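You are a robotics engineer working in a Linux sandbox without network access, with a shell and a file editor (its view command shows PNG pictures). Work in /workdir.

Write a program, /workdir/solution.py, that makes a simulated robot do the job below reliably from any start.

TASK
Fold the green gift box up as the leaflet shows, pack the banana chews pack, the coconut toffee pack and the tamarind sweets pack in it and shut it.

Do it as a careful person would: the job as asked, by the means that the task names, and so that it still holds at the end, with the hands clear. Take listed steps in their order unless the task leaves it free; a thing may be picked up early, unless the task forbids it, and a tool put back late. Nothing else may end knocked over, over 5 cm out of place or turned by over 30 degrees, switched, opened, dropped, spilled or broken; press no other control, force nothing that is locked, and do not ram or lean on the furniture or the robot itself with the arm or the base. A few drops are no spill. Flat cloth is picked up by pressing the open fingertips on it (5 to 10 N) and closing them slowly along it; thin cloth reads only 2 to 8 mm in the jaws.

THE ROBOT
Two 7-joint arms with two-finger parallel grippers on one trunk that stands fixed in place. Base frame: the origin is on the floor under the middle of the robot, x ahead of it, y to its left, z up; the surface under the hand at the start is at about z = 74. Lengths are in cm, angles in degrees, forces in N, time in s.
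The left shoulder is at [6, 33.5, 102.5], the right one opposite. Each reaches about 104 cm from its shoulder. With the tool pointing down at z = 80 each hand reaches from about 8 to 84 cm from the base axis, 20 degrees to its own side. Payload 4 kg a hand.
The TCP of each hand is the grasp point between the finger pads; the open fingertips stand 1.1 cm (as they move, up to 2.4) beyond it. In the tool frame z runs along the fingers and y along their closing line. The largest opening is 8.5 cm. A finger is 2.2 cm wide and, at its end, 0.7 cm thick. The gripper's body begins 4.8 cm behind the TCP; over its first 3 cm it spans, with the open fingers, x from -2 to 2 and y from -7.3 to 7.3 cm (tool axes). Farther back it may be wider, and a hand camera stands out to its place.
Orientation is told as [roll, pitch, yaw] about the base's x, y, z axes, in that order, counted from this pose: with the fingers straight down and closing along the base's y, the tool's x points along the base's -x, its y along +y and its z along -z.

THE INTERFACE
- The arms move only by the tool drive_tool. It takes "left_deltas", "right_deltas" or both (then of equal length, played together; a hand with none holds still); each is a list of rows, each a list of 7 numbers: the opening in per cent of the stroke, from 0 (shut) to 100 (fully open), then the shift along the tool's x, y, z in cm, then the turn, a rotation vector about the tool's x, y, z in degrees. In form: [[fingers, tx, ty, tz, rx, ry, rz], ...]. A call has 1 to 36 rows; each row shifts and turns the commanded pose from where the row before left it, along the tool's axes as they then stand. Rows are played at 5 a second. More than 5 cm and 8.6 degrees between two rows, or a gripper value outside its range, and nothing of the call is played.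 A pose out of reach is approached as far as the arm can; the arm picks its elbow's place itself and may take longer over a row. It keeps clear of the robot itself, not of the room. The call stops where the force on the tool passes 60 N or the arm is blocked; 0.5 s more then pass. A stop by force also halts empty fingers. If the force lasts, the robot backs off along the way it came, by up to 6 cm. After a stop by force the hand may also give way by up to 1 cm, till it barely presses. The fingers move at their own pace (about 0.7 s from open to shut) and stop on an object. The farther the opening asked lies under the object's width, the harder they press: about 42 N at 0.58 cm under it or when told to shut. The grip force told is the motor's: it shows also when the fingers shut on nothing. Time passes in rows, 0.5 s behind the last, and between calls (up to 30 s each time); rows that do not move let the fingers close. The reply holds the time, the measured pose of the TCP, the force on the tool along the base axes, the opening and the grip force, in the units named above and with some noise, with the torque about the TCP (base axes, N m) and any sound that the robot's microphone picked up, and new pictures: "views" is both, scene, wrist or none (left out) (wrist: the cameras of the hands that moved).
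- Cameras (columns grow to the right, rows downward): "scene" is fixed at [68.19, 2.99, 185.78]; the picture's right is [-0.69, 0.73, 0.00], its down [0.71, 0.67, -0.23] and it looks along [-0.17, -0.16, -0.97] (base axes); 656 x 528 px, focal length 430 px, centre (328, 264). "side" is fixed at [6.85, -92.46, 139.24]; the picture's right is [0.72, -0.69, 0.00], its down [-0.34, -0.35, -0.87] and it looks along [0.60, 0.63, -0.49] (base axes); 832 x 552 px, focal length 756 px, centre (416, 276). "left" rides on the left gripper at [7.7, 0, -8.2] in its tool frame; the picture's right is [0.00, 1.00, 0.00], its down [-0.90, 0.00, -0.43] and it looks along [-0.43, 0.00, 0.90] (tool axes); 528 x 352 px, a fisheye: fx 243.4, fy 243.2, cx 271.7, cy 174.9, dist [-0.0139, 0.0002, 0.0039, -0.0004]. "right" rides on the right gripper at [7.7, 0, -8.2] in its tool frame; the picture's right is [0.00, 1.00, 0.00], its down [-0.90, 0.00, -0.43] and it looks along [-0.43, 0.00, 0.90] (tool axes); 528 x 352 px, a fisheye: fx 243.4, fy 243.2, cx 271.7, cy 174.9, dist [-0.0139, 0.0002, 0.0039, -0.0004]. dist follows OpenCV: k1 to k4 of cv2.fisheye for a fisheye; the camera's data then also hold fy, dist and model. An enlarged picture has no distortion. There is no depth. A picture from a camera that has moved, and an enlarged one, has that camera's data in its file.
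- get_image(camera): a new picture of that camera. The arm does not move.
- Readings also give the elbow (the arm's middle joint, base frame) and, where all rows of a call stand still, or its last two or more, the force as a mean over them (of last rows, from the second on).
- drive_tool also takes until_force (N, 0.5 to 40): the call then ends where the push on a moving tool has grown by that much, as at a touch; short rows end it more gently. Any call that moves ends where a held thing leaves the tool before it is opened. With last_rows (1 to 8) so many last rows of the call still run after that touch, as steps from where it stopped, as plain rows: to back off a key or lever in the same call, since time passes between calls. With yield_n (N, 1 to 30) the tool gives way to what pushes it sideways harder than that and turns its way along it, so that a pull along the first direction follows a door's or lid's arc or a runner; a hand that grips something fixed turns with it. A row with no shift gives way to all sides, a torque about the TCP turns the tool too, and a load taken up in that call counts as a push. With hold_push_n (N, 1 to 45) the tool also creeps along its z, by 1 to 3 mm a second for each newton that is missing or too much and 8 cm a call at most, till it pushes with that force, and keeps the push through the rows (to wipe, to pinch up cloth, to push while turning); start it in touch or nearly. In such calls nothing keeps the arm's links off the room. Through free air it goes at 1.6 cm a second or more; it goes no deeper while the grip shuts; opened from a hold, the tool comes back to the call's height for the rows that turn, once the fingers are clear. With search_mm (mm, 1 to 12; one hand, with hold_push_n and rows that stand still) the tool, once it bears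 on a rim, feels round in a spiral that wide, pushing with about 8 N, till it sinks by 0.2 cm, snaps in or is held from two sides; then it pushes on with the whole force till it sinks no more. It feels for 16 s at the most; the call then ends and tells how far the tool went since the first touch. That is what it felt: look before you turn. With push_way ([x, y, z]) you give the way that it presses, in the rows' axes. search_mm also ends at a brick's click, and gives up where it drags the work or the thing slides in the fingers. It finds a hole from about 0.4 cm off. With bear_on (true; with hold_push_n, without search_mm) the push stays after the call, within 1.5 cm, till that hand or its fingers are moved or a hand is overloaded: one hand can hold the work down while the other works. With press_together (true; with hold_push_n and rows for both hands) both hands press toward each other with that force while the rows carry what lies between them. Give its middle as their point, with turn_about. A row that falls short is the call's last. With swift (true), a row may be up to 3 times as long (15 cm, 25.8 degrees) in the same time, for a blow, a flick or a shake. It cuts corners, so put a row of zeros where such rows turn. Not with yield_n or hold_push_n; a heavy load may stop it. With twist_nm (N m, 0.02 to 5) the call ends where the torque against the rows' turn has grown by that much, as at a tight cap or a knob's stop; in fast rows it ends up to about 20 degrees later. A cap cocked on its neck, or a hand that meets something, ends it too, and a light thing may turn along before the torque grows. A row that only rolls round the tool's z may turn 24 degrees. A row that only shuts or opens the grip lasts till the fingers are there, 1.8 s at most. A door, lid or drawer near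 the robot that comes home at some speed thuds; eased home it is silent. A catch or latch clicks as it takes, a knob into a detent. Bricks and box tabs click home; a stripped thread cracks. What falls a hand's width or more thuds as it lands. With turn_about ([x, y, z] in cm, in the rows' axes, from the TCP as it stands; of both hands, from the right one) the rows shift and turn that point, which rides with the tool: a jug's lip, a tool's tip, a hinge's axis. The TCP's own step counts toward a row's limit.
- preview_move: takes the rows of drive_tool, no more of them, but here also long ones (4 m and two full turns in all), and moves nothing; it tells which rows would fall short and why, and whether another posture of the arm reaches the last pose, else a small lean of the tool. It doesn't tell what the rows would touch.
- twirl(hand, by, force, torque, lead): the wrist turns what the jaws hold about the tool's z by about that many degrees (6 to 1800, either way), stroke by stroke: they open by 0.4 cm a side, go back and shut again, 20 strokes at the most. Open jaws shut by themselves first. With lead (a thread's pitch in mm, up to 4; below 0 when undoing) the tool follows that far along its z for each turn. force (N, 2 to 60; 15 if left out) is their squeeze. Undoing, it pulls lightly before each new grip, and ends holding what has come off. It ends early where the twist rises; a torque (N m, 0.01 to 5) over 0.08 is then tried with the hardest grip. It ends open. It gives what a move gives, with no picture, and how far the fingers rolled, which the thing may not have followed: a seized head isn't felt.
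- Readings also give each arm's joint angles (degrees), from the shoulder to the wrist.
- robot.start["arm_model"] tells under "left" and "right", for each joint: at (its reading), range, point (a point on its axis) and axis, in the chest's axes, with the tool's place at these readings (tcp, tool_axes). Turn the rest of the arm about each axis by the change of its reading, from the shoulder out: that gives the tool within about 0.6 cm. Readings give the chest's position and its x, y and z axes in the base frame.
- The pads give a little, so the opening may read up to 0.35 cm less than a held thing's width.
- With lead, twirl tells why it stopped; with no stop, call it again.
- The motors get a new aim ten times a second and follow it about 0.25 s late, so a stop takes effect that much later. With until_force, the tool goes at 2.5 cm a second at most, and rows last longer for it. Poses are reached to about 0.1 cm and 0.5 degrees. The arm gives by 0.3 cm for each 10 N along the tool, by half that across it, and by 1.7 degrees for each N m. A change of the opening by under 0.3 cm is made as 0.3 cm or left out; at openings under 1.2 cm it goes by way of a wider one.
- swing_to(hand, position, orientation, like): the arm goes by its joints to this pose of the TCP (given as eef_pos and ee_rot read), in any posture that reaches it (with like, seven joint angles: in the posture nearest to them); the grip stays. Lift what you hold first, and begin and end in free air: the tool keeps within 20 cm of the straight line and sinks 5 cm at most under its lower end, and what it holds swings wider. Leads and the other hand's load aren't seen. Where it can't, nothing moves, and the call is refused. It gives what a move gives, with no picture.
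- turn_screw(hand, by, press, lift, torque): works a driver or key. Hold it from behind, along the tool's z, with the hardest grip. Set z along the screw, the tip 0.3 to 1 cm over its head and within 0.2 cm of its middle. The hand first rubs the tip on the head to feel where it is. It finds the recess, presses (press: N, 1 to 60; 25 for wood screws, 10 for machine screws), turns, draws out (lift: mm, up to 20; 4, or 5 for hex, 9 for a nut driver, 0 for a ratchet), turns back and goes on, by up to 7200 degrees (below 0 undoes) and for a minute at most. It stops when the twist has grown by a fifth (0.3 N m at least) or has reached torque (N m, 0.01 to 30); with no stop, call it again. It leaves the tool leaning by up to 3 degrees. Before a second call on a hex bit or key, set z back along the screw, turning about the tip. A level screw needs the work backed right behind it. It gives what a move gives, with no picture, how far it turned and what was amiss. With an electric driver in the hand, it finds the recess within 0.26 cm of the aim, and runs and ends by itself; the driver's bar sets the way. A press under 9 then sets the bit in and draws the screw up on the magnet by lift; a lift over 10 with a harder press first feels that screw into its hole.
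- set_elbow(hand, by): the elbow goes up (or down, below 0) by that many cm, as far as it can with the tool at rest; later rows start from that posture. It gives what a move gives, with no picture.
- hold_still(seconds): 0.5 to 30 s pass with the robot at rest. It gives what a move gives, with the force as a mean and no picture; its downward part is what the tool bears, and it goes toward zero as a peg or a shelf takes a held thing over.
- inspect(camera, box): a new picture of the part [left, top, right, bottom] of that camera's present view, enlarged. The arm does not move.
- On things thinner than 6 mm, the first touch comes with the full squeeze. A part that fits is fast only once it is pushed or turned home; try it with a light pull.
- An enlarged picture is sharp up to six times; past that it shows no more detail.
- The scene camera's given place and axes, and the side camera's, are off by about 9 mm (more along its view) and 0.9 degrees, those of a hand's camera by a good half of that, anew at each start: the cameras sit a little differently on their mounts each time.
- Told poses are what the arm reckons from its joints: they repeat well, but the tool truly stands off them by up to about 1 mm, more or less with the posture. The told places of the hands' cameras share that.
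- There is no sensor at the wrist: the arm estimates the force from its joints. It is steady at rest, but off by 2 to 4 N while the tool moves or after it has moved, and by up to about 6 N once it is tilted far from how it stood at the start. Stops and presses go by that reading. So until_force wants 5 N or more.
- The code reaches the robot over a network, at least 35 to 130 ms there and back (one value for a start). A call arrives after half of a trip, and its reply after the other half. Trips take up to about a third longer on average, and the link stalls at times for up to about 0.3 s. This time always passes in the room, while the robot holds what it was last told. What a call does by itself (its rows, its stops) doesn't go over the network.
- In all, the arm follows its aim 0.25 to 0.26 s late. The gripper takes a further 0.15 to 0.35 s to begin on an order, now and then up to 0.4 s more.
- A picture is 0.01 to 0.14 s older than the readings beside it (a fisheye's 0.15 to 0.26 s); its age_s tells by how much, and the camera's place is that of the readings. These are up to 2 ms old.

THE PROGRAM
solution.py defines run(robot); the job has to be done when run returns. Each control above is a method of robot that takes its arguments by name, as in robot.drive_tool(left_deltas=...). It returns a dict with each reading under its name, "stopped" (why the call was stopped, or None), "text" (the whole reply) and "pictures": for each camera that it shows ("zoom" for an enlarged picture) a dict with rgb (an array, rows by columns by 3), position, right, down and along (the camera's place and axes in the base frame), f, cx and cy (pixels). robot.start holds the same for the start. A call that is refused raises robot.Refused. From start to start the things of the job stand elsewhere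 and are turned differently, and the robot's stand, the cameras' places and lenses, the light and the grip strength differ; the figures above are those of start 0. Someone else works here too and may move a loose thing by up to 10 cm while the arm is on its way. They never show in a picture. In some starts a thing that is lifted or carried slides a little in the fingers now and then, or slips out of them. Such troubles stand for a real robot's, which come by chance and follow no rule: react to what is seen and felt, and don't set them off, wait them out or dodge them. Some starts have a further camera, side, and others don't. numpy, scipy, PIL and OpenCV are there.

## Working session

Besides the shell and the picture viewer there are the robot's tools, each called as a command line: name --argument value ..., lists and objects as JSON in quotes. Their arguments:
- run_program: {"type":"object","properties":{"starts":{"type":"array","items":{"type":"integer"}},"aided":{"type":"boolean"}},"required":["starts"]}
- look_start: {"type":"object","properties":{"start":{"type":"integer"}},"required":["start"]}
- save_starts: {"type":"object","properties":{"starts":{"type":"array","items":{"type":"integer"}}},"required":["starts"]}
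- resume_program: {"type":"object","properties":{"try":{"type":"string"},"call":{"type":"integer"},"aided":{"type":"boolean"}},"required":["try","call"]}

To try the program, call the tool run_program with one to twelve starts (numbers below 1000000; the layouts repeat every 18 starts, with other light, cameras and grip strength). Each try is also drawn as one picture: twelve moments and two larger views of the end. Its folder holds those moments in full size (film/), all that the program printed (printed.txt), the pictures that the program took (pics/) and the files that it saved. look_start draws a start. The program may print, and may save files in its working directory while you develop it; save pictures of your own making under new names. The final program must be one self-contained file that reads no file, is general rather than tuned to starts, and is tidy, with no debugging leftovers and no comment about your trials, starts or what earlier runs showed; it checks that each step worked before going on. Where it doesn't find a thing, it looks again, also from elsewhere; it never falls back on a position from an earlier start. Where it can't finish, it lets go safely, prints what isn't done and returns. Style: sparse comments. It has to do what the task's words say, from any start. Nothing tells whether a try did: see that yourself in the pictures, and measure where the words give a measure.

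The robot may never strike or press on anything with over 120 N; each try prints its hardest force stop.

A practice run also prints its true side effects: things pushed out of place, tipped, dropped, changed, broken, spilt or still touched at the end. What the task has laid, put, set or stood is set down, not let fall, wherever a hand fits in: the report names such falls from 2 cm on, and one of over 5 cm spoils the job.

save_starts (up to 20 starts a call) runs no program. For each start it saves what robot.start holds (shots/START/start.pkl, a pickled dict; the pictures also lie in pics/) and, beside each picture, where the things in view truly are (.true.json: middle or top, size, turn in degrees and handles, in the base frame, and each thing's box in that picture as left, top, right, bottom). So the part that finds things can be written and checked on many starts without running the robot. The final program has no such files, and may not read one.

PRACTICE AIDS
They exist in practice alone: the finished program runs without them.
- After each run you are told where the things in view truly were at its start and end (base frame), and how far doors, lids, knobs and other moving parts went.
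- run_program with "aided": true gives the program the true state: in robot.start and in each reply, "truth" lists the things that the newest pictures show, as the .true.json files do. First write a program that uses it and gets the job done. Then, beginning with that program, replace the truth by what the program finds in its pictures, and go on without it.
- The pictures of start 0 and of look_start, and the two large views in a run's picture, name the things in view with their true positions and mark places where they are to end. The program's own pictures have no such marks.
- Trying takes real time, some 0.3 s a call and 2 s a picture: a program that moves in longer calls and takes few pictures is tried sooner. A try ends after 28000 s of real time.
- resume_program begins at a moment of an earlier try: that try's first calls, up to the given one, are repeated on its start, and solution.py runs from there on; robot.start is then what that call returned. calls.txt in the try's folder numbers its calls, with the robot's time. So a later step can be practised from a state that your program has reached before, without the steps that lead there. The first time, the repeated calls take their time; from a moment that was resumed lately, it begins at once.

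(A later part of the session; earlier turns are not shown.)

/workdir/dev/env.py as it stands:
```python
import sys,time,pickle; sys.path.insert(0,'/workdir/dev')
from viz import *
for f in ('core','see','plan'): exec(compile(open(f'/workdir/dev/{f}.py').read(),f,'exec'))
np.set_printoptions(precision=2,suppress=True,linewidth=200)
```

```bash
cd /workdir; sed -n 330,720p dev/job.py
```

```text
    # The flat blank

    def drag(self, goal):
        """Two fingertips slide the blank toward a place; it follows them by about three fifths."""
        spin, shift = wrap(goal[2] - self.place[2]), self.axes.T @ vec(*(goal - self.place)[:2], 0)
        share = 1.65 * min(1, 25 / max(abs(spin), 0.1), 7 / max(np.linalg.norm(shift), 0.1))
        spin, shift = spin * share, shift * share
        steps = int(max(abs(spin) / 4, np.linalg.norm(shift) / 1.2, 1))

        def pose(s, t, w, step=3.0):
            first = vec(0, 1.5, 0) - shift * 0.2 + turn(W, -spin / 2) @ self.axes.T @ V * -s * 12
            at = lambda t: shift * t + turn(W, spin * t) @ first
            # Leaning back, the fingertips ride over the creases.
            return Pose(at(t) + W * w, aim(tilt(8, at(0) - at(1)), self.axes.T @ -U), 0, step)

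        self.both(lambda s: [pose(s, 0, 7, 4), pose(s, 0, 1.3, 2), pose(s, 0, -0.15, 0.5)], may_stop=True)
        self.both(lambda s: [pose(s, t, -0.15) for t in np.arange(1, steps + 1) / steps], may_stop=True)
        self.show(f'dragged {shift} {spin:.0f}')  #D
        self.both(lambda s: [self.here(HAND[s], W * 1.5, step=0.7), self.here(HAND[s], W * 18, STROKE, 4)])
        self.anchor(*HANDS)
        self.find_flat()

    def slide(self, route):
        self.set_frame(*self.place)
        for stop in route:
            near, turned, strokes = (1.2, 2.5, 8) if stop is route[-1] else (3.5, 10, 2)
            for _ in range(strokes):
                if np.linalg.norm((stop - self.place)[:2]) < near and abs(wrap(stop[2] - self.place[2])) < turned:
                    break
                self.drag(stop)
        if np.linalg.norm((route[-1] - self.place)[:2]) > 3 or abs(wrap(route[-1][2] - self.place[2])) > 5:
            raise Failed('the blank could not be slid into place')

    def lay_out(self):
        views = self.survey()
        route = plan_route(self.place, table_top(views, self.place, self.packs.values(), 1))
        table = table_top(views, self.place, self.packs.values(), 2)
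        room = needed_room(self.place, route)
        self.planned(table, route, room)  #D
        self.clear_the_way(table, room)
        self.slide(route)
        if not self.calibrate():
            self.find_flat()
            self.slide(route[-1:])
            if not self.calibrate():
                raise Failed('the blank was not made out in the pictures')

    # Folding

    def press(self, hand, u, v, axes, gap, depth):
        """Holds the card down with the fingertips."""
        at = vec(u, v, CARD + 0.77 * abs(axes[2, 0]))
        self.go(hand, Pose(at - axes[:, 2] * 10, axes, gap), Pose(at + W * 0.8, axes, gap), Pose(at - W * depth, axes, gap, 0.5))
        self.show('hold', hand)  #D

    def unpress(self, hand):
        self.go(hand, self.here(hand, W * 2.2, step=0.7), self.here(hand, W * 2.2 - self.here(hand).axes[:, 2] * 9))

    def check_grip(self, *hands):
        if min(map(self.width, hands)) < CARD / 2:
            raise Failed('the card is not in the jaws')

    def pry(self, s, u, v, length, cam):
        """A fingertip butts against a flat flap's edge and carries it up round its crease at u."""
        hand, axes = HAND[s], aim(W, cam)
        pose = lambda out, w, step: Pose((s * (u + out), v, w), axes, 0, step, axes.T @ U * -s * 0.65)
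        self.go(hand, pose(length + 1, 8, 3))
        for depth in (0.2, 0.35, 0.5):
            self.go(hand, pose(length + 1, 0.8, 2))
            self.anchor(hand)
            self.go(hand, pose(length + 1, -depth, 0.35), pose(length - 0.9, -depth, 0.35))
            radius = s * self.tip(hand)[0] - u - 1.35
            self.show(f'edge {radius + 0.7 - length:.2f}', hand)  #D
            if self.tip(hand)[2] < 0.2 and radius > length - 1.4:
                break
            self.go(hand, self.here(hand, W * 1.2))
        else:
            raise Failed('the fingertip did not catch the edge')
        self.go(hand, *[pose(radius * cosd(a) + 0.13 * sind(a), 0.15 + radius * sind(a) - 0.13 * cosd(a) - 0.2 * max(0, 1 - a / 10), 0.6)
                        for a in range(0, 73, 4)])
        self.show('pried', hand)  #D
        self.wait(1)
        self.go(hand, self.here(hand, (s * 0.7, 0, 1.2), step=0.7), self.here(hand, (s * 3, 0, 4)))

    def raise_back(self):
        """The left hand takes the lid by its wing and overbends the back wall."""
        def wing(wall, fold, lid, gap=0, step=1.5):
            axes = turn(U, wall + lid)
            crease = vec(0, 6.65, 0.15) + turn(U, wall) @ V * 6.5 + axes @ vec(-9.7, 5.85, 0)
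            out = axes @ vec(-cosd(fold), 0, sind(fold))
            return Pose(crease + out * 2, aim(out, axes @ V), gap, step)

        self.go('left', Pose((-17, 20, 10), aim(W, U)))
        if self.folds.get(('wing', -1), 0) < 20:
            self.press('right', 4, 20.5, aim(tilt(20, -V), -V), STROKE, 1.4)
            self.pry(-1, 9.7, 20.5, 5.5, V)
            self.unpress('right')
        self.press('right', -3, -3.5, aim(tilt(33, -V), -V), STROKE, 1.5)
        self.go('left', *scoop(-1, 9.7, 19, 5.5, V), wing(0, 45, 0, 1.6, 0.5), *[wing(0, 45, 0)] * 4)
        self.show('wing', 'left')  #D
        self.check_grip('left')
        self.go('left', *[wing(a, np.interp(a, (5, 70, 120, 160), (45, 0, 0, -20)), np.interp(a, (100, 160), (0, -50)))
                          for a in range(5, 161, 5)])
        self.show('160', 'left', 1)  #D
        self.wait(25)
        self.go('left', *[wing(a, np.interp(a, (85, 160), (5, -20)), np.interp(a, (85, 160), (-15, -50))) for a in range(155, 84, -5)])
        self.go('left', *[self.here('left', gap=5)] * 4, self.here('left', U * -7, 5))
        self.unpress('right')
        self.go('left', Pose((-22, 0, 16), aim(tilt(30, -U), U)))

    def raise_front(self):
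        """The right hand takes the front wall by its ear and overbends it."""
        def ear(wall, gap=0, step=1.5):
            fold, radial = np.interp(wall, (0, 90, 160), (42, 0, -40)), turn(-U, wall) @ -V
            out = turn(-U, wall) @ vec(cosd(fold), 0, sind(fold))
            return Pose(vec(10.5, -6.65, 0.15) + radial * 3.6 + out * 2.4, aim(out * cosd(14) + radial * sind(14), radial), gap, step)

        self.both(lambda s: [Pose((19 * s + 3, -9, 13), PLUMB)])
        if self.folds.get(('front ear', 1), 0) < 20:
            self.press('left', -2, -8.5, aim(tilt(10, -V), -V), STROKE, 1.4)
            self.pry(1, 10.5, -9.5, 6.2, -V)
            self.unpress('left')
        self.press('left', -1, 1.8, aim(tilt(6, -V), -V), STROKE, 1.7)
        self.go('right', *scoop(1, 10.5, -10.3, 6.2, -V), ear(0, 1.6, 0.5), *[ear(0)] * 4)
        self.show('ear', 'right')  #D
        self.check_grip('right')
        self.go('right', *[ear(a) for a in range(5, 151, 5)])
        self.show('150', 'right', 1)  #D
        self.wait(20)
        self.go('right', *[ear(a) for a in range(145, 84, -5)])
        self.go('right', *[self.here('right', gap=4)] * 4, self.here('right', self.here('right').axes[:, 2] * -7, 4))
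        self.unpress('left')
        self.go('right', Pose((24, -5, 14), aim(tilt(42, U), -V)))

    def sweep_ear(self, s, t):
        """A fingertip sweeps the front (t = -1) or back (t = 1) ear round its crease, well past square."""
        def pose(a, radius=4.8, clear=0.0, w=0.0, step=1.2):
            along, outer = vec(s * cosd(a), -t * sind(a), 0), vec(s * sind(a), t * cosd(a), 0)
            axes = aim(tilt(42, s * U) - V * (np.interp(a, (70, 140), (0, 0.35)) if t > 0 else 0), -V)
            thick = np.abs(axes[:, :2].T @ outer) @ (1.1, 0.65)
            return Pose(vec(s * 10.5, t * 6.75, 1.1 + w) + along * radius + outer * (0.15 + thick + clear), axes, 0, step)

        self.go(HAND[s], pose(-22, 7.5, 1, 8, 3), pose(-22, 7.5, 1, 0, 2), pose(-22, 5.3, 1),
                *[pose(a, np.interp(a, (30, 90), (5.3, 4.8))) for a in range(-22, 155, 8)], pose(155))
        self.wait(4)
        self.go(HAND[s], *[pose(a, step=2) for a in range(155, 59, -15)], pose(60, 6, 1.5, 1, 2), pose(60, 9, 2, 9, 3))

    def turn_ears_in(self, s):
        self.go(HAND[s], Pose((s * 24, -3, 12), aim(tilt(42, s * U), -V)))
        self.press(HAND[-s], -s * 3, -0.5, aim(tilt(6, -V), -V), 7, 1.4)
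        self.sweep_ear(s, -1)
        self.sweep_ear(s, 1)
        self.unpress(HAND[-s])

    def raise_side(self, s):
        """Creases the inner wall, lifts the side flap by it and pushes the outer wall upright."""
        hand = HAND[s]

        def under(u, w, gap, step=1.0):
            return Pose(vec(s * u, 0, w) - vec(s * cosd(54), 0, -sind(54)) * gap / 2, aim(tilt(54, s * U), -V), gap, step)

        def push(u, w, step=1.0, lean=42):
            return Pose((s * u, 0, w), aim(tilt(lean, s * U), -s * U), 0, step)

        self.move({hand: [Pose((s * 26, 0, 12), PLUMB)], HAND[-s]: [Pose((-s * 8, 0, 14), aim(tilt(10, -s * U), s * U - V), 3)]})
        self.press(HAND[-s], -s * 3.7, 0.3, aim(tilt(20, -s * U), s * U), 2, 1.5)
        self.pry(s, 18, 0, 6.3, -V)
        self.go(hand, under(26.5, 6, 7, 3), under(25.5, 0.7, 7, 2), under(19.2, 0.7, 7), under(17.8, 3, 7.5),
                under(15.8, 4.3, STROKE), under(14, 4.8, STROKE))
        self.wait(1)
        self.go(hand, under(17, 5, STROKE, 2), under(24, 8, STROKE, 2), push(24, 7, 2), push(21, 3.3, 2, 52),
                push(18, 3.5, 1, 52), push(16, 5.2, 1, 50), push(13.8, 6.6, 1, 46), push(11.3, 7.3))
        self.wait(3)
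        self.go(hand, push(12.5, 7.6, 0.6), push(18.5, 8, 2), Pose((s * 24, 0, 12), aim(tilt(30, s * U), -V), 5))
        self.unpress(HAND[-s])

    def roll_side(self, s):
        """Rolls the inner wall down over the ears and clamps it against the outer wall."""
        hand, helper = HAND[s], HAND[-s]

        def roll(u, w, gap, lean, step=1.0, back=27):
            return over_wall(s, (u, 1, w), gap, lean, back, step)

        def hold(w, gap, step=0.25):
            return Pose((-s * 10.5, 0, w), aim(W, s * U), gap, step)

        self.move({hand: [Pose((s * 26, 0, 13), aim(tilt(50, s * U), -V), 3)], helper: [hold(14, STROKE, 3)]})
        if self.locked:
            self.go(helper, hold(8, 4.4, 2), hold(5.8, 4.4, 0.4))
        else:
            # Closing on the far ears' top edges draws the front and back walls upright.
            self.go(helper, hold(7.8, STROKE, 2), hold(6.6, STROKE, 0.5), hold(6.2, 7), hold(5.8, 5.5), *[hold(5.6, 4.4)] * 2)
        self.show('drawn', helper, 1)  #D
        self.go(hand, Pose((s * 23, 0, 9), aim(tilt(50, s * U), W), 3), roll(18.5, 10, 5, 50, 2), roll(14, 11, 6.5, 50, 1.5),
                roll(9.8, 10.8, 6.5, 50), roll(7.2, 9.3, 6.4, 48), roll(6.3, 7.4, 5.9, 36), roll(6.5, 5.8, 5.1, 26),
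                roll(7.1, 4.3, 4.15, 16), roll(8.2, 3.2, 2.9, 7, back=29), roll(9, 2.6, 2.2, 0, back=32))
        self.show('down', hand, 1)  #D
        self.go(hand, over_wall(s, (9, 2.2, 2.4), 2.2, 0, 38, 0.7), clamp(s, 2.4, 1.5), *[clamp(s, 2.4, 0.2)] * 5)
        self.show('clamp', hand, 1)  #D
        self.go(helper, self.here(helper, W * 2, step=0.7), self.here(helper, W * 7))
        self.press_home(s)

    def press_home(self, s):
        """The jaws' linkage bears on the wall's top while they work the inner wall's tabs into their slots."""
        hand, clicks = HAND[s], self.clicks
        self.go(hand, clamp(s, 2.4, 1.2))
        for depth in (-0.7, -0.9, -0.9, -1.0, -1.0):
            for w, gap, step in ((1.1, 1.2, 0.3), (1.1, 0.6, 0.3), (depth, 0.6, 0.25), (depth, 1.3, 0.25), (depth, 1.3, 0.3)):
                self.go(hand, clamp(s, w, gap, step), may_stop=True)
            self.show('pressed', hand)  #D
            if self.clicks > clicks:
                self.locked.update({(name, s): 90 for name in ('outer', 'top', 'inner', 'front ear', 'back ear')}, front=90, back=90)
                break
        self.go(hand, clamp(s, 2.4, 1.3, 0.6), *[clamp(s, 2.4, 4, 0.6)] * 4, clamp(s, 5, 4, 1.5, 20), clamp(s, 11, 4, 2, 10),
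                Pose((s * 20, 0, 14), aim(W, -s * U)), may_stop=True)

    def press_again(self, s):
        self.go(HAND[s], Pose((s * 20, 0, 14), aim(W, -s * U), 6), clamp(s, 11, 6, 2, 10), clamp(s, 5, 6, 1, 20), clamp(s, 2.4, 5),
                *[clamp(s, 2.4, 0.2)] * 5)
        self.press_home(s)

    def crease_wings(self):
        """Both hands grip the lid's wings and fold them in, each in turn past square."""
        def pose(s, fold, gap, lift=0, step=1.5, rise=100):
            along, inward = lid_axes(rise)
            out = s * U * cosd(fold) + inward * sind(fold)
            return Pose(HINGE + s * 9.7 * U + along * (8.3 + lift) + out * 3.3, aim(along + out * 0.25, -out), gap, step)

        found = {s: np.clip(self.folds.get(('wing', s), 0), 0, 70) for s in HAND}
        rise = 90 - self.folds['lid']
        self.both(lambda s: [Pose((s * 17, 5, 23), aim(W, -s * U), 8), pose(s, found[s], 8, 6, 3, rise), pose(s, found[s], 8, rise=rise),
                             pose(s, found[s], 4, rise=rise / 2 + 50), pose(s, found[s], 2), *[pose(s, found[s], 0)] * 4])
        self.show('wings', HANDS, 1)  #D
        self.check_grip(*HANDS)
        self.both(lambda s: [pose(s, a, 0) for a in np.linspace(found[s], 80, 11)])
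        for first in HAND:
            self.both(lambda s: [pose(s, a if s == first else 85, 0) for a in range(88, 121, 8)])
            self.wait(3)
            self.both(lambda s: [pose(s, a if s == first else 85, 0) for a in range(112, 85, -8)])
        self.both(lambda s: [pose(s, a, 0, rise=105) for a in (80, 72, 64)] + [pose(s, 64, 3, rise=105)] * 4
                  + [pose(s, 64, 3, 5, rise=105), Pose((s * 20, 3, 23), aim(W, -s * U), 3)])

    def pinch_wings(self):
        """Pinches the wings flat against the lid, from where they spring back to square."""
        along, inward = lid_axes(93 - self.folds['lid'])

        def pose(s, out, front, back, step=1.0):
            at = HINGE + s * (9.7 + out) * U + along * 7.3
            return straddle(at - inward * (0.15 + back), at + inward * front, s * U + along * 0.65, along, step)

        away = lambda s: Pose((s * 22, 3, 24), aim(tilt(20, s * U), -s * U), 4)
        self.both(lambda s: [away(s), pose(s, 8, 3.2, 1.5, 3), pose(s, 4, 3.2, 1.5), pose(s, 0.3, 3.3, 1.2), pose(s, -2.2, 3, 0.3),
                             pose(s, -2.9, 2.2, 0), *[pose(s, -3, 1.55, 0)] * 2])
        self.show('pinched', HANDS, 1)  #D
        self.wait(6)
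        self.both(lambda s: [pose(s, -2.8, 2.5, 0), pose(s, -2, 3.3, 0), pose(s, 0, 3.3, 0), pose(s, 3, 3.3, 1, 1.5),
                             pose(s, 9, 3.3, 1, 3), away(s)])

    def hold_wall(self):
        axes = aim(tilt(24, -V), -V)
        self.go('right', Pose((16, -4, 16), axes, 4), Pose((10.5, -3, 9), axes, 4), Pose((10.5, -1.5, 4.3), axes, 4, 1.5),
                *[Pose((10.5, -1.5, 4.3), axes, 0)] * 3)
        self.show('holds', 'right')  #D

    def free_wall(self):
        self.go('right', *[self.here('right', gap=4)] * 3, self.here('right', W * 6, 4))

    def crease_tuck(self):
        """The left hand grips the tuck flap and overbends it while the right holds the box."""
        def pose(rise, fold, gap, lift=0, step=1.5, back=0):
            along, inward = lid_axes(rise)
            out = along * cosd(fold) + inward * sind(fold)
            up = out * cosd(25) - U * sind(25)
            return Pose(HINGE + along * 12.95 + out * 2.8 - U * 2 + up * lift - inward * back, aim(up, U), gap, step)

        bent = lambda fold: pose(np.interp(fold, (20, 136), (96, 148)), fold, 0)
        self.hold_wall()
        self.go('left', Pose((-14, 8, 29), aim(W, U), STROKE), pose(96, 0, STROKE, 6, 3, 2.8), pose(96, 0, STROKE, back=2.8),
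                pose(96, 0, 4, back=1), *[pose(96, 0, 0)] * 4)
        self.show('tuck', 'left', 1)  #D
        self.check_grip(*HANDS)
        self.go('left', *[bent(a) for a in range(8, 137, 8)])
        self.show('folded', 'left', 1)  #D
        self.wait(4)
        self.go('left', *[bent(a) for a in range(128, 79, -8)], pose(118, 76, 0), *[pose(118, 76, 3)] * 4, pose(118, 76, 3, 4.5, 2),
                Pose((-12, 2, 26), aim(W, U), 3))
        self.free_wall()

    def tip_lid(self):
        """A fingertip pushes the lid from behind until it stays about upright."""
        pose = lambda u, v, w, step=3.0: Pose((u, v, w), aim(tilt(25, -U), U), 0, step)
        self.go('left', pose(-19, 3, 20), pose(-18, 16.5, 17), pose(0, 16.5, 17), pose(0, 6.8, 17, 1.2))
        self.wait(2)
        self.go('left', pose(0, 12, 17.5, 1.2), pose(-17, 12, 20), pose(-19, 2, 20))

    def shut(self):
        """Jaws astride the tuck's crease keep it folded in while they bring the lid down."""
        def astride(rise):
            along, inward = lid_axes(rise)
            fold = np.interp(rise, (35, 70, 105), (113, 108, 116))
            crease, down = HINGE + along * 12.95, along * cosd(fold) + inward * sind(fold)
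            on_lid = crease - along * np.interp(rise, (40, 80, 105), (5, 2.3, 1.3)) - inward * 0.15
            on_tuck = crease + down * np.interp(rise, (25, 60), (3, 3.6)) + (along * sind(fold) - inward * cosd(fold)) * 0.15
            return straddle(on_lid, on_tuck, W - U * 0.25, U, 1)

        def on_top(rise):
            along, inward = lid_axes(rise)
            at = HINGE + along * 8.2 - inward * 0.15
            return straddle(at, at - V * 6.8 + W * 0.3, W, U, 0.4)

        def over(v, w, step=3.0):
            return Pose(HINGE + lid_axes(first)[0] * 12.95 + (0, v, w), aim(W, U), 5, step)

        first = 95 if self.folds['lid'] < 10 else 90 - min(self.folds['lid'], 90)
        self.go('left', Pose((-12, 4, 26), aim(W, U), 5), over(-0.2, 4.5))
        if first > 25:
            self.go('left', over(-0.5, 2, 1), over(-0.8, -0.5, 1),
                    *[astride(rise) for rise in (*range(95, 29, -5), 27, 24, 20, 17) if rise <= first + 3])
        self.show('low', 'left', 1)  #D
        self.go('left', *[on_top(rise) for rise in (17, 12, 6, 0, -3)])
        self.show('shut', 'left')  #D
        self.wait(15)
        self.go('left', self.here('left', W * 3, step=0.5), self.here('left', (-12, 0, 10)))

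    def fold(self, what, step, wanted, others=None, look=None):
        """Does a step until the `wanted` folds are seen within their (least, usual, most) angles."""
        for _ in range(TRIES):
            try:
                step()
                self.stand_by()
            except Failed as trouble:
                log('TROUBLE', what, trouble); self.show('trouble', j=True)  #D
                self.back_off()
            (look or self.look)({**{name: usual for name, (_, usual, _) in wanted.items()}, **(others or {})})
            if all(least < self.folds[name] < most for name, (least, _, most) in wanted.items()):
                return
            log('NOT DONE', what)  #D
        raise Failed(f'could not {what}')

    def lock_side(self, s):
        def roll_or_press():
            (self.press_again if self.folds['outer', s] > 80 else self.roll_side)(s)

        self.fold('raise a side', lambda: self.raise_side(s), {('outer', s): (30, 48, 75)}, {('inner', s): 33})
        for _ in range(TRIES):
            self.fold('roll a side in', roll_or_press, {('outer', s): (80, 90, 110)}, {('top', s): 90, ('inner', s): 90})
            if ('inner', s) in self.locked:
                return
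        raise Failed("a side wall's tabs did not click home")

    def fold_walls(self):
        self.fold('raise the back wall', self.raise_back, {'back': (65, 86, 120)},
                  {'lid': -17, ('wing', -1): 4, ('back ear', -1): -24, ('back ear', 1): -24})
        self.fold('raise the front wall', self.raise_front, {'front': (65, 84, 120)}, {('front ear', -1): -16, ('front ear', 1): 0})
        for s in (1, -1):
            self.fold('turn the ears in', lambda: self.turn_ears_in(s), {(ear, s): (65, 88, 115) for ear in ('front ear', 'back ear')})
        for s in HAND:
            self.lock_side(s)

    def fold_lid(self):
        wings = lambda *angles: {('wing', s): angles for s in HAND}
        self.fold('crease the wings', self.crease_wings, wings(45, 64, 110), {'lid': -15}, self.look_at_lid)
        self.fold('fold the wings in', self.pinch_wings, wings(85, 93, 120), {'lid': -17}, self.look_at_lid)
        self.fold('crease the tuck flap', self.crease_tuck, {'tuck': (55, 76, 120)}, {'lid': -28}, self.look_at_lid)

    def close(self):
        self.fold('stand the lid up', self.tip_lid, {'lid': (-15, -6, 15)}, look=self.look_at_lid)
        self.fold('shut the lid', self.shut, {'lid': (85, 90, 180)}, {'tuck': 90})

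    def work(self):
        self.lay_out()
        if ONLY_LAYOUT: return  #D
        self.fold_walls()
        self.fold_lid()
        self.to_do.pop(0)
        for name in SLOTS:
            self.stow(name)
            self.to_do.pop(0)
        self.close()
```

```bash
cd /workdir; cat dev/dbg.py dev/mk; cat tmp/t13.py; cat tmp/t7.py; cat tmp/rp.py; ls runs | tail -30
```

```text
# ---------------------------------------------------------------- dev only
import pickle, os, sys, time, traceback
LOG = open('log.txt', 'w')
RESUME = None; MOCK = False; ONLY_LAYOUT = False
np.set_printoptions(precision=1, suppress=True, linewidth=200)
def log(*a):
    print(*a, file=LOG); LOG.flush()
def f1(v, n=1): return '[' + ' '.join(f'{x:.{n}f}' for x in v) + ']'
KEY = {'front wall': 'front', 'back wall': 'back', 'lid': 'lid', 'tuck flap': 'tuck'}; SHORT = dict(front='FW', back='BW', lid='LID', tuck='TK')
for s_, S_ in ((-1, 'left'), (1, 'right')):
    for n_, k_, N_ in (('front ear', 'front ear', 'FE'), ('back ear', 'back ear', 'BE'), ('outer wall', 'outer', 'O'), ('wall top', 'top', 'T'), ('inner wall', 'inner', 'I'), ('lid wing', 'wing', 'W')):
        KEY[S_ + ' ' + n_] = k_, s_; SHORT[k_, s_] = S_[0].upper() + N_
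def packed(o, f):
    o = dict(o); o['pictures'] = {k: dict(c, rgb=f(c['rgb'])) for k, c in o.get('pictures', {}).items()}; return o
png = lambda x: cv2.imencode('.png', x, [cv2.IMWRITE_PNG_COMPRESSION, 1])[1]
class Replay:
    def __init__(s, robot):
        s.robot, s.Refused, s.old, s.k, s.rec = robot, robot.Refused, [], 0, open('replies.pkl', 'wb')
        if RESUME and robot.start['time'] > 0.5:
            f = open(f'/workdir/runs/{RESUME[0]}/replies.pkl', 'rb'); s.old = [pickle.load(f) for _ in range(RESUME[1] + 1)]
        s.start = s.next('start', lambda: robot.start)
    def next(s, name, get):
        if s.k < len(s.old):
            was, o = s.old[s.k]; assert was == name, (s.k, was, name)
            pickle.dump((name, o), s.rec); o = packed(o, lambda x: cv2.imdecode(x, 1))
            if s.k == len(s.old) - 1: LOG.seek(0); LOG.truncate(); log('resumed', s.k, o.get('time'), s.robot.start['time'])
        else:
            o = get(); pickle.dump((name, packed(o, png)), s.rec)
        s.rec.flush(); s.k += 1; return o
    def __getattr__(s, name): return lambda **kw: s.next(name, lambda: getattr(s.robot, name)(**kw))
class Dev(Job):
    def __init__(s, robot):
        if not MOCK: robot = Replay(robot)
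        s.n = 0; s.T = {}; s.last = {}; Job.__init__(s, robot); s.take(s.state); s.looks = open('looks.pkl', 'wb')
    def take(s, o):
        for t in o.get('truth', []): t['t'] = s.n; s.T[t['name'].replace('green gift box ', '')] = t
    def call(s, name, **kw):
        s.n += 1; o = Job.call(s, name, **kw); s.take(o)
        for l in o['text'].split('\n'):
            if any(k in l for k in ('sound', 'heard', 'click', 'short', 'stopped', 'reach')): log(f'   #{s.n}>>', l[:170])
        return o
    def true_place(s):
        t = s.T['green gift box']; c = np.array(t['centre']); a = t['yaw']; num = den = 0
        for n, (pu, pv) in {'left outer wall': (-10.83, 0), 'right outer wall': (10.83, 0), 'front wall': (0, -6.65), 'back wall': (0, 6.65)}.items():
            if n in s.T and s.T[n]['t'] == t['t']:
                d = np.array(s.T[n]['pivot']) - c; e = wrap(np.degrees(np.arctan2(d[1], d[0]) - np.arctan2(pv, pu)) - a)
                num += e * (pu * pu + pv * pv); den += pu * pu + pv * pv
        return vec(c[0], c[1], a + num / (den + 150))
    def true_folds(s, age=0): return {KEY[n]: t['now'] for n, t in s.T.items() if n in KEY and t['t'] >= s.n - age}
    def box_error(s):
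        if 'green gift box' not in s.T or s.place is None: return ''
        e = s.true_place() - s.place; t = s.T['green gift box']
        return 'box' + f1([*(turn(W, -s.place[2]) @ e)[:2], wrap(e[2])]) + (f" tilt{t['tilt']}" if t['tilt'] else '')
    def show(s, tag, hs=HANDS, j=False):
        if MOCK: return s.robot.report(s, tag)
        now = s.true_folds(); an = ' '.join(f'{SHORT[k]}{a:.0f}' for k, a in now.items() if abs(a - s.last.get(k, 0)) > 2.5); s.last.update({k: a for k, a in now.items() if abs(a - s.last.get(k, 0)) > 2.5})
        log(f"#{s.n} {tag}:", *[f"{h[0]}{f1(s.tip(h))} F{f1(s.force(h), 0)}" + (f" g{s.width(h):.2f}" if s.width(h) > 0.05 else '') + (f1(s.state[h + '_joint angles'], 0) if j else '') for h in ([hs] if isinstance(hs, str) else hs)], s.box_error(), an)
    def seen(s, views, loose, q, place=None, folds=None):
        true = s.true_folds(3); keep = s.place; s.place = keep if place is None else place; folds = s.folds if folds is None else folds
        pickle.dump(dict(n=s.n, views=[(dict(v.lens, rgb=png(v.lens['rgb'])), v.mount.copy()) for v in views], place=s.place, folds=dict(folds), before=dict(s.folds), loose=loose, true=true, true_place=s.true_place() if s.T else None), s.looks); s.looks.flush()
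        log(f'#{s.n} LOOK t{s.state["time"]:.0f} {f1(s.place)} q{q:.2f}', s.box_error(), *[f'{SHORT[k]}{folds[k]:.0f}' + (f'/{true[k]:.0f}' if k in true else '') for k in loose]); s.place = keep
    def fold(s, what, *a, **k):
        log(f'#{s.n} STEP', what); Job.fold(s, what, *a, **k)
    def found(s, name, match, place):
        t = next((t for n, t in s.T.items() if n.startswith(name)), None)
        log(f'#{s.n} {name} {match:.2f}', f1(place) if match else '', 'err' + f1([*(place[:2] - t['centre'][:2]), wrap(place[2] - t['yaw'], 180)]) if t and match else '')
    def planned(s, table, route, room):
        log('route', *map(lambda p: f1(p, 0), route))
        im = np.dstack([table * 120, (room < 0.5) * 120, table * 0]).astype(np.uint8)
        for n, p in s.packs.items(): im[cell(pack_corners(n, p))] = 255
        cv2.imwrite('plan.png', cv2.resize(im[::-1, ::-1], None, fx=3, fy=3, interpolation=0))


def run(robot):
    job = Dev(robot)
    try: job.work()
    except Exception:
        log(traceback.format_exc()[-700:]); job.show('FAILED', j=True); job.close_up(); job.let_go()
#!/bin/bash
# dev/mk ['python lines to append']
cd /workdir; cat dev/core.py dev/see.py dev/plan.py dev/job.py dev/dbg.py > solution.py; echo "$1" >> solution.py; python3 -m py_compile solution.py
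# in-box / hover pack matches on recorded pictures
import os,sys,re,glob; os.environ['OMP_NUM_THREADS']=os.environ['OPENBLAS_NUM_THREADS']='1'
exec(open('/workdir/dev/env.py').read()); sys.path.insert(0,'/workdir/tmp'); from rp import *
cv2.setNumThreads(1); import multiprocessing as mp
def one(run):
    R=replies(run); Ls=looks(run); lines=open(f'/workdir/runs/{run}/log.txt').read().split('\n'); out=[]
    M=dict(zip(('left','right'),[m for _,m in Ls[-1]['views'][1:]]))
    for l,nx in zip(lines,lines[1:]):
        m=re.match(r'#(\d+) (banana|coconut|tamarind) (\S+)',l)
        if not m or 'in box' not in nx: continue
        n=int(m[1]); L=[L for L in Ls if L['n']<=n][-1]
        k=n
        while R[k][0]!='drive_tool': k-=1
        while R[k][0]!='get_image': k-=1
        h,c=pic(R[k][1]); name=m[2]
        T=[t for _,o in R[:n+1] for t in o.get('truth',[]) if t['name'].startswith(name)][-1]
        match,p=find_pack([View(c,M[h])],name,L['place'],(9,12),CARD)
        out.append(f"{name[:3]} {m[3]}->{match:.2f}"+(f" e{np.linalg.norm(p[:2]-T['centre'][:2]):.1f}" if p is not None else ''))
    return run,out
with mp.Pool(2) as p:
    for r,o in p.map(one,[d.split('/')[-1] for d in sorted(glob.glob('/workdir/runs/04[89]_start*')) if 'in box' in open(d+'/log.txt').read()]): print(r,*o)
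exec(open('/workdir/dev/env.py').read())
from multiprocessing import Pool
import glob
S=[]
for r in sorted(glob.glob('/workdir/runs/047_*'))+['/workdir/runs/046_start1','/workdir/runs/046_start9']:
    L=pickle.load(open(r+'/looks.pkl','rb')); f=open(r+'/replies.pkl','rb'); T={}
    for k in range(7): T.update({t['name'].split()[0]:t for t in pickle.load(f)[1].get('truth',[])})
    for v,m in L['views'][:3]: S.append((r[-11:],v,m,T))
def f(s):
    cv2.setNumThreads(1); r,v,m,T=s; v=View(dict(v,rgb=cv2.imdecode(v['rgb'],1)),m); out=[]
    for n in PACKS:
        sc,p=find_pack([v],n); out.append((sc,np.linalg.norm(p[:2]-T[n]['centre'][:2]) if sc else 99))
    return out
with Pool(2) as P: R=np.array(P.map(f,S)).reshape(-1,3,3,2)
for j,n in enumerate(PACKS):
    good=R[:,:,j,0]*(R[:,:,j,1]<1.3); bad=R[:,:,j,0]*(R[:,:,j,1]>=1.3)
    print(n,'scene',np.sort(good[:,0]).round(2),'\n  hand',np.sort(good[:,1:].max(1)).round(2),'\n  bad',np.sort(bad.ravel())[-5:])
import pickle, cv2, numpy as np
def replies(run):
    f=open(f'/workdir/runs/{run}/replies.pkl','rb'); out=[]
    while 1:
        try: out.append(pickle.load(f))
        except EOFError: return out
def pic(o):
    k,c=next(iter(o['pictures'].items())); return k,dict(c,rgb=cv2.imdecode(c['rgb'],1))
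def looks(run):
    f=open(f'/workdir/runs/{run}/looks.pkl','rb'); out=[]
    while 1:
        try: out.append(pickle.load(f))
        except EOFError: return out
def mont(ims,w=528,nc=3,path='/workdir/tmp/m.png'):
    h=int(w*0.7); L=[]
    for t,i in ims:
        s=min(w/i.shape[1],h/i.shape[0]); i=cv2.resize(i[...,::-1],None,fx=s,fy=s,interpolation=cv2.INTER_AREA)
        o=np.zeros((h,w,3),np.uint8); o[:i.shape[0],:i.shape[1]]=i[:h,:w]; cv2.putText(o,t,(4,14),0,0.5,(0,255,255)); L.append(o)
    nc=min(nc,len(L))
    while len(L)%nc: L.append(np.zeros_like(L[0]))
    cv2.imwrite(path,np.vstack([np.hstack(L[i:i+nc]) for i in range(0,len(L),nc)]))
if __name__=='__main__':
    import sys; ims=[]
    for a in sys.argv[1:]:
        run,ns=a.split(':'); R=replies(run)
        for n in ns.split(','): k,c=pic(R[int(n)][1]); ims.append((f'{run} {n} {k}',c['rgb']))
    mont(ims)
047_start10
047_start11
047_start12
047_start13
047_start14
047_start2
047_start3
047_start4
047_start5
047_start6
047_start7
047_start8
048_start12
048_start13
048_start2
048_start4
048_start6
048_start9
049_start0
049_start1
049_start10
049_start11
049_start12
049_start14
049_start2
049_start3
049_start5
049_start6
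049_start7
049_start8
```

```bash
cd /workdir; cat dev/env.py; for k in 5 3 1; do echo "== dil $k"; sed -i -E "s/np.ones\(\([0-9], [0-9]\)\)\), points\)/np.ones(($k, $k))), points)/" dev/see.py; grep -n "clear = " dev/see.py; python3 tmp/t13.py; done
```

```text
import sys,time,pickle; sys.path.insert(0,'/workdir/dev')
from viz import *
for f in ('core','see','plan'): exec(compile(open(f'/workdir/dev/{f}.py').read(),f,'exec'))
np.set_printoptions(precision=2,suppress=True,linewidth=200)
== dil 5
221:    clear = 1.001 - view.sample(cv2.dilate(view.card.astype(np.uint8), np.ones((5, 5))), points)
048_start13
048_start4
048_start9
049_start0 ban 0.60->0.53 e0.3 ban 0.57->0.53 e0.2 ban 0.58->0.55 e0.1
049_start1 ban 0.58->0.46 e0.6 coc 0.76->0.76 e0.2 tam 0.79->0.79 e0.1
049_start10 ban 0.66->0.61 e0.1 coc 0.76->0.77 e0.1 tam 0.84->0.85 e0.1
049_start12 ban 0.61->0.49 e0.2 ban 0.61->0.48 e0.2 ban 0.60->0.52 e0.2
049_start14 ban 0.54->0.58 e0.3 coc 0.74->0.75 e0.0 tam 0.85->0.85 e0.1
049_start5 ban 0.61->0.63 e0.2 coc 0.76->0.77 e0.1 tam 0.82->0.82 e0.1
049_start6 ban 0.55->0.62 e0.3 coc 0.75->0.77 e0.1 tam 0.83->0.84 e0.2
049_start8 ban 0.59->0.60 e0.1 ban 0.60->0.59 e0.2 ban 0.61->0.59 e0.3
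== dil 3
221:    clear = 1.001 - view.sample(cv2.dilate(view.card.astype(np.uint8), np.ones((3, 3))), points)
048_start13
048_start4
048_start9
049_start0 ban 0.60->0.43 e0.3 ban 0.57->0.42 e0.3 ban 0.58->0.43 e0.2
049_start1 ban 0.58->0.38 e0.6 coc 0.76->0.76 e0.2 tam 0.79->0.78 e0.1
049_start10 ban 0.66->0.55 e0.1 coc 0.76->0.77 e0.1 tam 0.84->0.84 e0.1
049_start12 ban 0.61->0.38 e0.3 ban 0.61->0.35 e0.6 ban 0.60->0.38 e0.3
049_start14 ban 0.54->0.46 e0.4 coc 0.74->0.74 e0.0 tam 0.85->0.84 e0.1
049_start5 ban 0.61->0.55 e0.2 coc 0.76->0.76 e0.1 tam 0.82->0.82 e0.1
049_start6 ban 0.55->0.54 e0.3 coc 0.75->0.76 e0.1 tam 0.83->0.83 e0.2
049_start8 ban 0.59->0.51 e0.2 ban 0.60->0.47 e0.3 ban 0.61->0.50 e0.3
== dil 1
221:    clear = 1.001 - view.sample(cv2.dilate(view.card.astype(np.uint8), np.ones((1, 1))), points)
048_start13
048_start4
048_start9
049_start0 ban 0.60->0.32 e0.4 ban 0.57->0.32 e0.3 ban 0.58->0.00
049_start1 ban 0.58->0.36 e0.3 coc 0.76->0.76 e0.2 tam 0.79->0.78 e0.1
049_start10 ban 0.66->0.50 e0.1 coc 0.76->0.77 e0.1 tam 0.84->0.84 e0.1
049_start12 ban 0.61->0.00 ban 0.61->0.37 e0.1 ban 0.60->0.37 e0.3
049_start14 ban 0.54->0.32 e0.4 coc 0.74->0.73 e0.0 tam 0.85->0.84 e0.1
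049_start5 ban 0.61->0.42 e0.3 coc 0.76->0.76 e0.1 tam 0.82->0.82 e0.1
049_start6 ban 0.55->0.40 e0.4 coc 0.75->0.76 e0.1 tam 0.83->0.83 e0.2
049_start8 ban 0.59->0.36 e0.2 ban 0.60->0.00 ban 0.61->0.34 e0.4
```

```bash
cd /workdir; for k in 7 9; do echo "== dil $k"; sed -i -E "s/np.ones\(\([0-9], [0-9]\)\)\), points\)/np.ones(($k, $k))), points)/" dev/see.py; python3 tmp/t13.py | grep ban; done; grep -n "banana" runs/049_start12/log.txt runs/049_start1/log.txt | head -20
```

```text
== dil 7
049_start0 ban 0.60->0.58 e0.1 ban 0.57->0.59 e0.1 ban 0.58->0.61 e0.1
049_start1 ban 0.58->0.53 e0.5 coc 0.76->0.76 e0.2 tam 0.79->0.79 e0.1
049_start10 ban 0.66->0.67 e0.2 coc 0.76->0.77 e0.1 tam 0.84->0.85 e0.1
049_start12 ban 0.61->0.60 e0.2 ban 0.61->0.60 e0.2 ban 0.60->0.62 e0.2
049_start14 ban 0.54->0.62 e0.1 coc 0.74->0.75 e0.0 tam 0.85->0.85 e0.1
049_start5 ban 0.61->0.65 e0.0 coc 0.76->0.76 e0.1 tam 0.82->0.82 e0.1
049_start6 ban 0.55->0.66 e0.2 coc 0.75->0.77 e0.1 tam 0.83->0.82 e0.2
049_start8 ban 0.59->0.61 e0.1 ban 0.60->0.58 e0.3 ban 0.61->0.60 e0.3
== dil 9
049_start0 ban 0.60->0.64 e0.0 ban 0.57->0.65 e0.1 ban 0.58->0.65 e0.2
049_start1 ban 0.58->0.59 e0.4 coc 0.76->0.75 e0.2 tam 0.79->0.78 e0.1
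049_start10 ban 0.66->0.71 e0.3 coc 0.76->0.76 e0.1 tam 0.84->0.83 e0.1
049_start12 ban 0.61->0.65 e0.2 ban 0.61->0.65 e0.2 ban 0.60->0.66 e0.1
049_start14 ban 0.54->0.64 e0.1 coc 0.74->0.73 e0.0 tam 0.85->0.84 e0.1
049_start5 ban 0.61->0.67 e0.0 coc 0.76->0.74 e0.1 tam 0.82->0.81 e0.1
049_start6 ban 0.55->0.69 e0.2 coc 0.75->0.74 e0.1 tam 0.83->0.81 e0.2
049_start8 ban 0.59->0.60 e0.1 ban 0.60->0.58 e0.3 ban 0.61->0.59 e0.3
runs/049_start12/log.txt:1:#6 banana 0.77 [35.8 21.7 21.0] err[-0.3 -0.3 -1.0]
runs/049_start12/log.txt:10:#20 banana 0.71 [36.1 21.8 21.0] err[-0.0 -0.2 -1.0]
runs/049_start12/log.txt:12:#25 banana 0.72 [41.1 17.7 23.0] err[0.1 -0.2 -1.0]
runs/049_start12/log.txt:13:#27 banana 0.69 [41.1 17.7 23.0] err[0.1 -0.2 -1.0]
runs/049_start12/log.txt:16:#37 banana 0.70 [34.7 33.8 0.0] err[-0.1 -0.2 0.0]
runs/049_start12/log.txt:114:#295 banana 0.70 [34.9 33.9 0.0] err[0.1 -0.1 0.0]
runs/049_start12/log.txt:117:#305 banana 0.61 [51.5 13.7 -3.0] err[0.2 -0.0 -1.0]
runs/049_start12/log.txt:120:#315 banana 0.61 [44.9 17.5 267.0] err[-6.3 1.3 88.0]
runs/049_start12/log.txt:122:#317 banana 0.65 [51.4 16.2 -1.0] err[0.2 -0.0 0.0]
runs/049_start12/log.txt:123:#319 banana 0.64 [51.3 16.2 -2.0] err[0.1 -0.0 -1.0]
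runs/049_start12/log.txt:125:#324 banana 0.63 [51.4 16.2 -2.0] err[0.2 -0.0 -1.0]
runs/049_start12/log.txt:127:#329 banana 0.63 [51.3 16.2 -2.0] err[0.1 -0.0 -1.0]
runs/049_start12/log.txt:129:#334 banana 0.64 [51.3 16.2 -2.0] err[0.1 -0.1 -1.0]
runs/049_start12/log.txt:131:TROUBLE the banana pack could not be gripped
runs/049_start12/log.txt:135:#353 banana 0.61 [44.8 17.6 268.0] err[-6.4 1.2 89.0]
runs/049_start12/log.txt:137:#355 banana 0.66 [51.4 16.3 -1.0] err[0.2 -0.1 0.0]
runs/049_start12/log.txt:138:#357 banana 0.64 [51.3 16.4 -1.0] err[0.1 -0.0 0.0]
runs/049_start12/log.txt:140:#362 banana 0.62 [51.4 16.3 -1.0] err[0.2 -0.1 0.0]
runs/049_start12/log.txt:142:#367 banana 0.61 [51.3 16.6 -1.0] err[0.1 -0.0 0.0]
runs/049_start12/log.txt:144:#372 banana 0.62 [51.3 16.6 -1.0] err[0.1 -0.0 0.0]
```

```bash
cd /workdir; time python3 tmp/t7.py
```

```text
banana scene [0.   0.   0.   0.   0.38 0.5  0.67 0.67 0.72 0.74 0.76 0.77 0.78 0.79] 
  hand [0.59 0.65 0.66 0.66 0.66 0.67 0.67 0.7  0.72 0.72 0.72 0.74 0.75 0.77] 
  bad [0.45 0.45 0.46 0.48 0.49]
tamarind scene [0.   0.64 0.64 0.7  0.74 0.74 0.8  0.82 0.84 0.85 0.86 0.87 0.87 0.89] 
  hand [0.64 0.73 0.74 0.74 0.77 0.79 0.81 0.82 0.83 0.84 0.84 0.84 0.84 0.85] 
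  bad [0.   0.   0.   0.43 0.55]
coconut scene [0.   0.   0.76 0.77 0.78 0.78 0.79 0.79 0.8  0.81 0.82 0.82 0.82 0.83] 
  hand [0.53 0.66 0.67 0.67 0.68 0.69 0.69 0.7  0.72 0.73 0.73 0.73 0.76 0.77] 
  bad [0.   0.   0.4  0.43 0.43]
real	4m56.449s
user	8m16.454s
sys	0m3.248s
```

```bash
cd /workdir; dev/mk; timeout 500 python3 dev/mock.py 2>&1 | tail -15
```

```text
 493s stand: [-30  33 -48 117  35  45 140] [  4  33 -39  94  23  61 131]
 499s down:
 507s stand: [-36  30 -52 105  28  59 153] [  3  33 -39  94  23  61 131]
 512s gripped: left j7=158
 516s stand: [-34  36 -56 117  41  48 134] [  3  33 -39  94  23  61 131]
 522s down:
 530s stand: [-37  31 -54 105  29  59 151] [  3  33 -40  94  23  61 130]
 537s gripped:
 541s stand: [-37  31 -54 105  29  59 151] [ 10  37 -38 103  28  50 120]
 547s down:
 553s stand: [-39  33 -58 105  32  61 149] [  5  32 -36  95  21  60 132]
 570s stand: [ -7  13 -55 107  33  54 117] [  2  45 -42  53  18  84 147]
 583s low:
 586s shut:
 607s stand: left j7=158 [-31  27 -43 105  22  57 158] [  3  33 -40  94  24  61 130]
```

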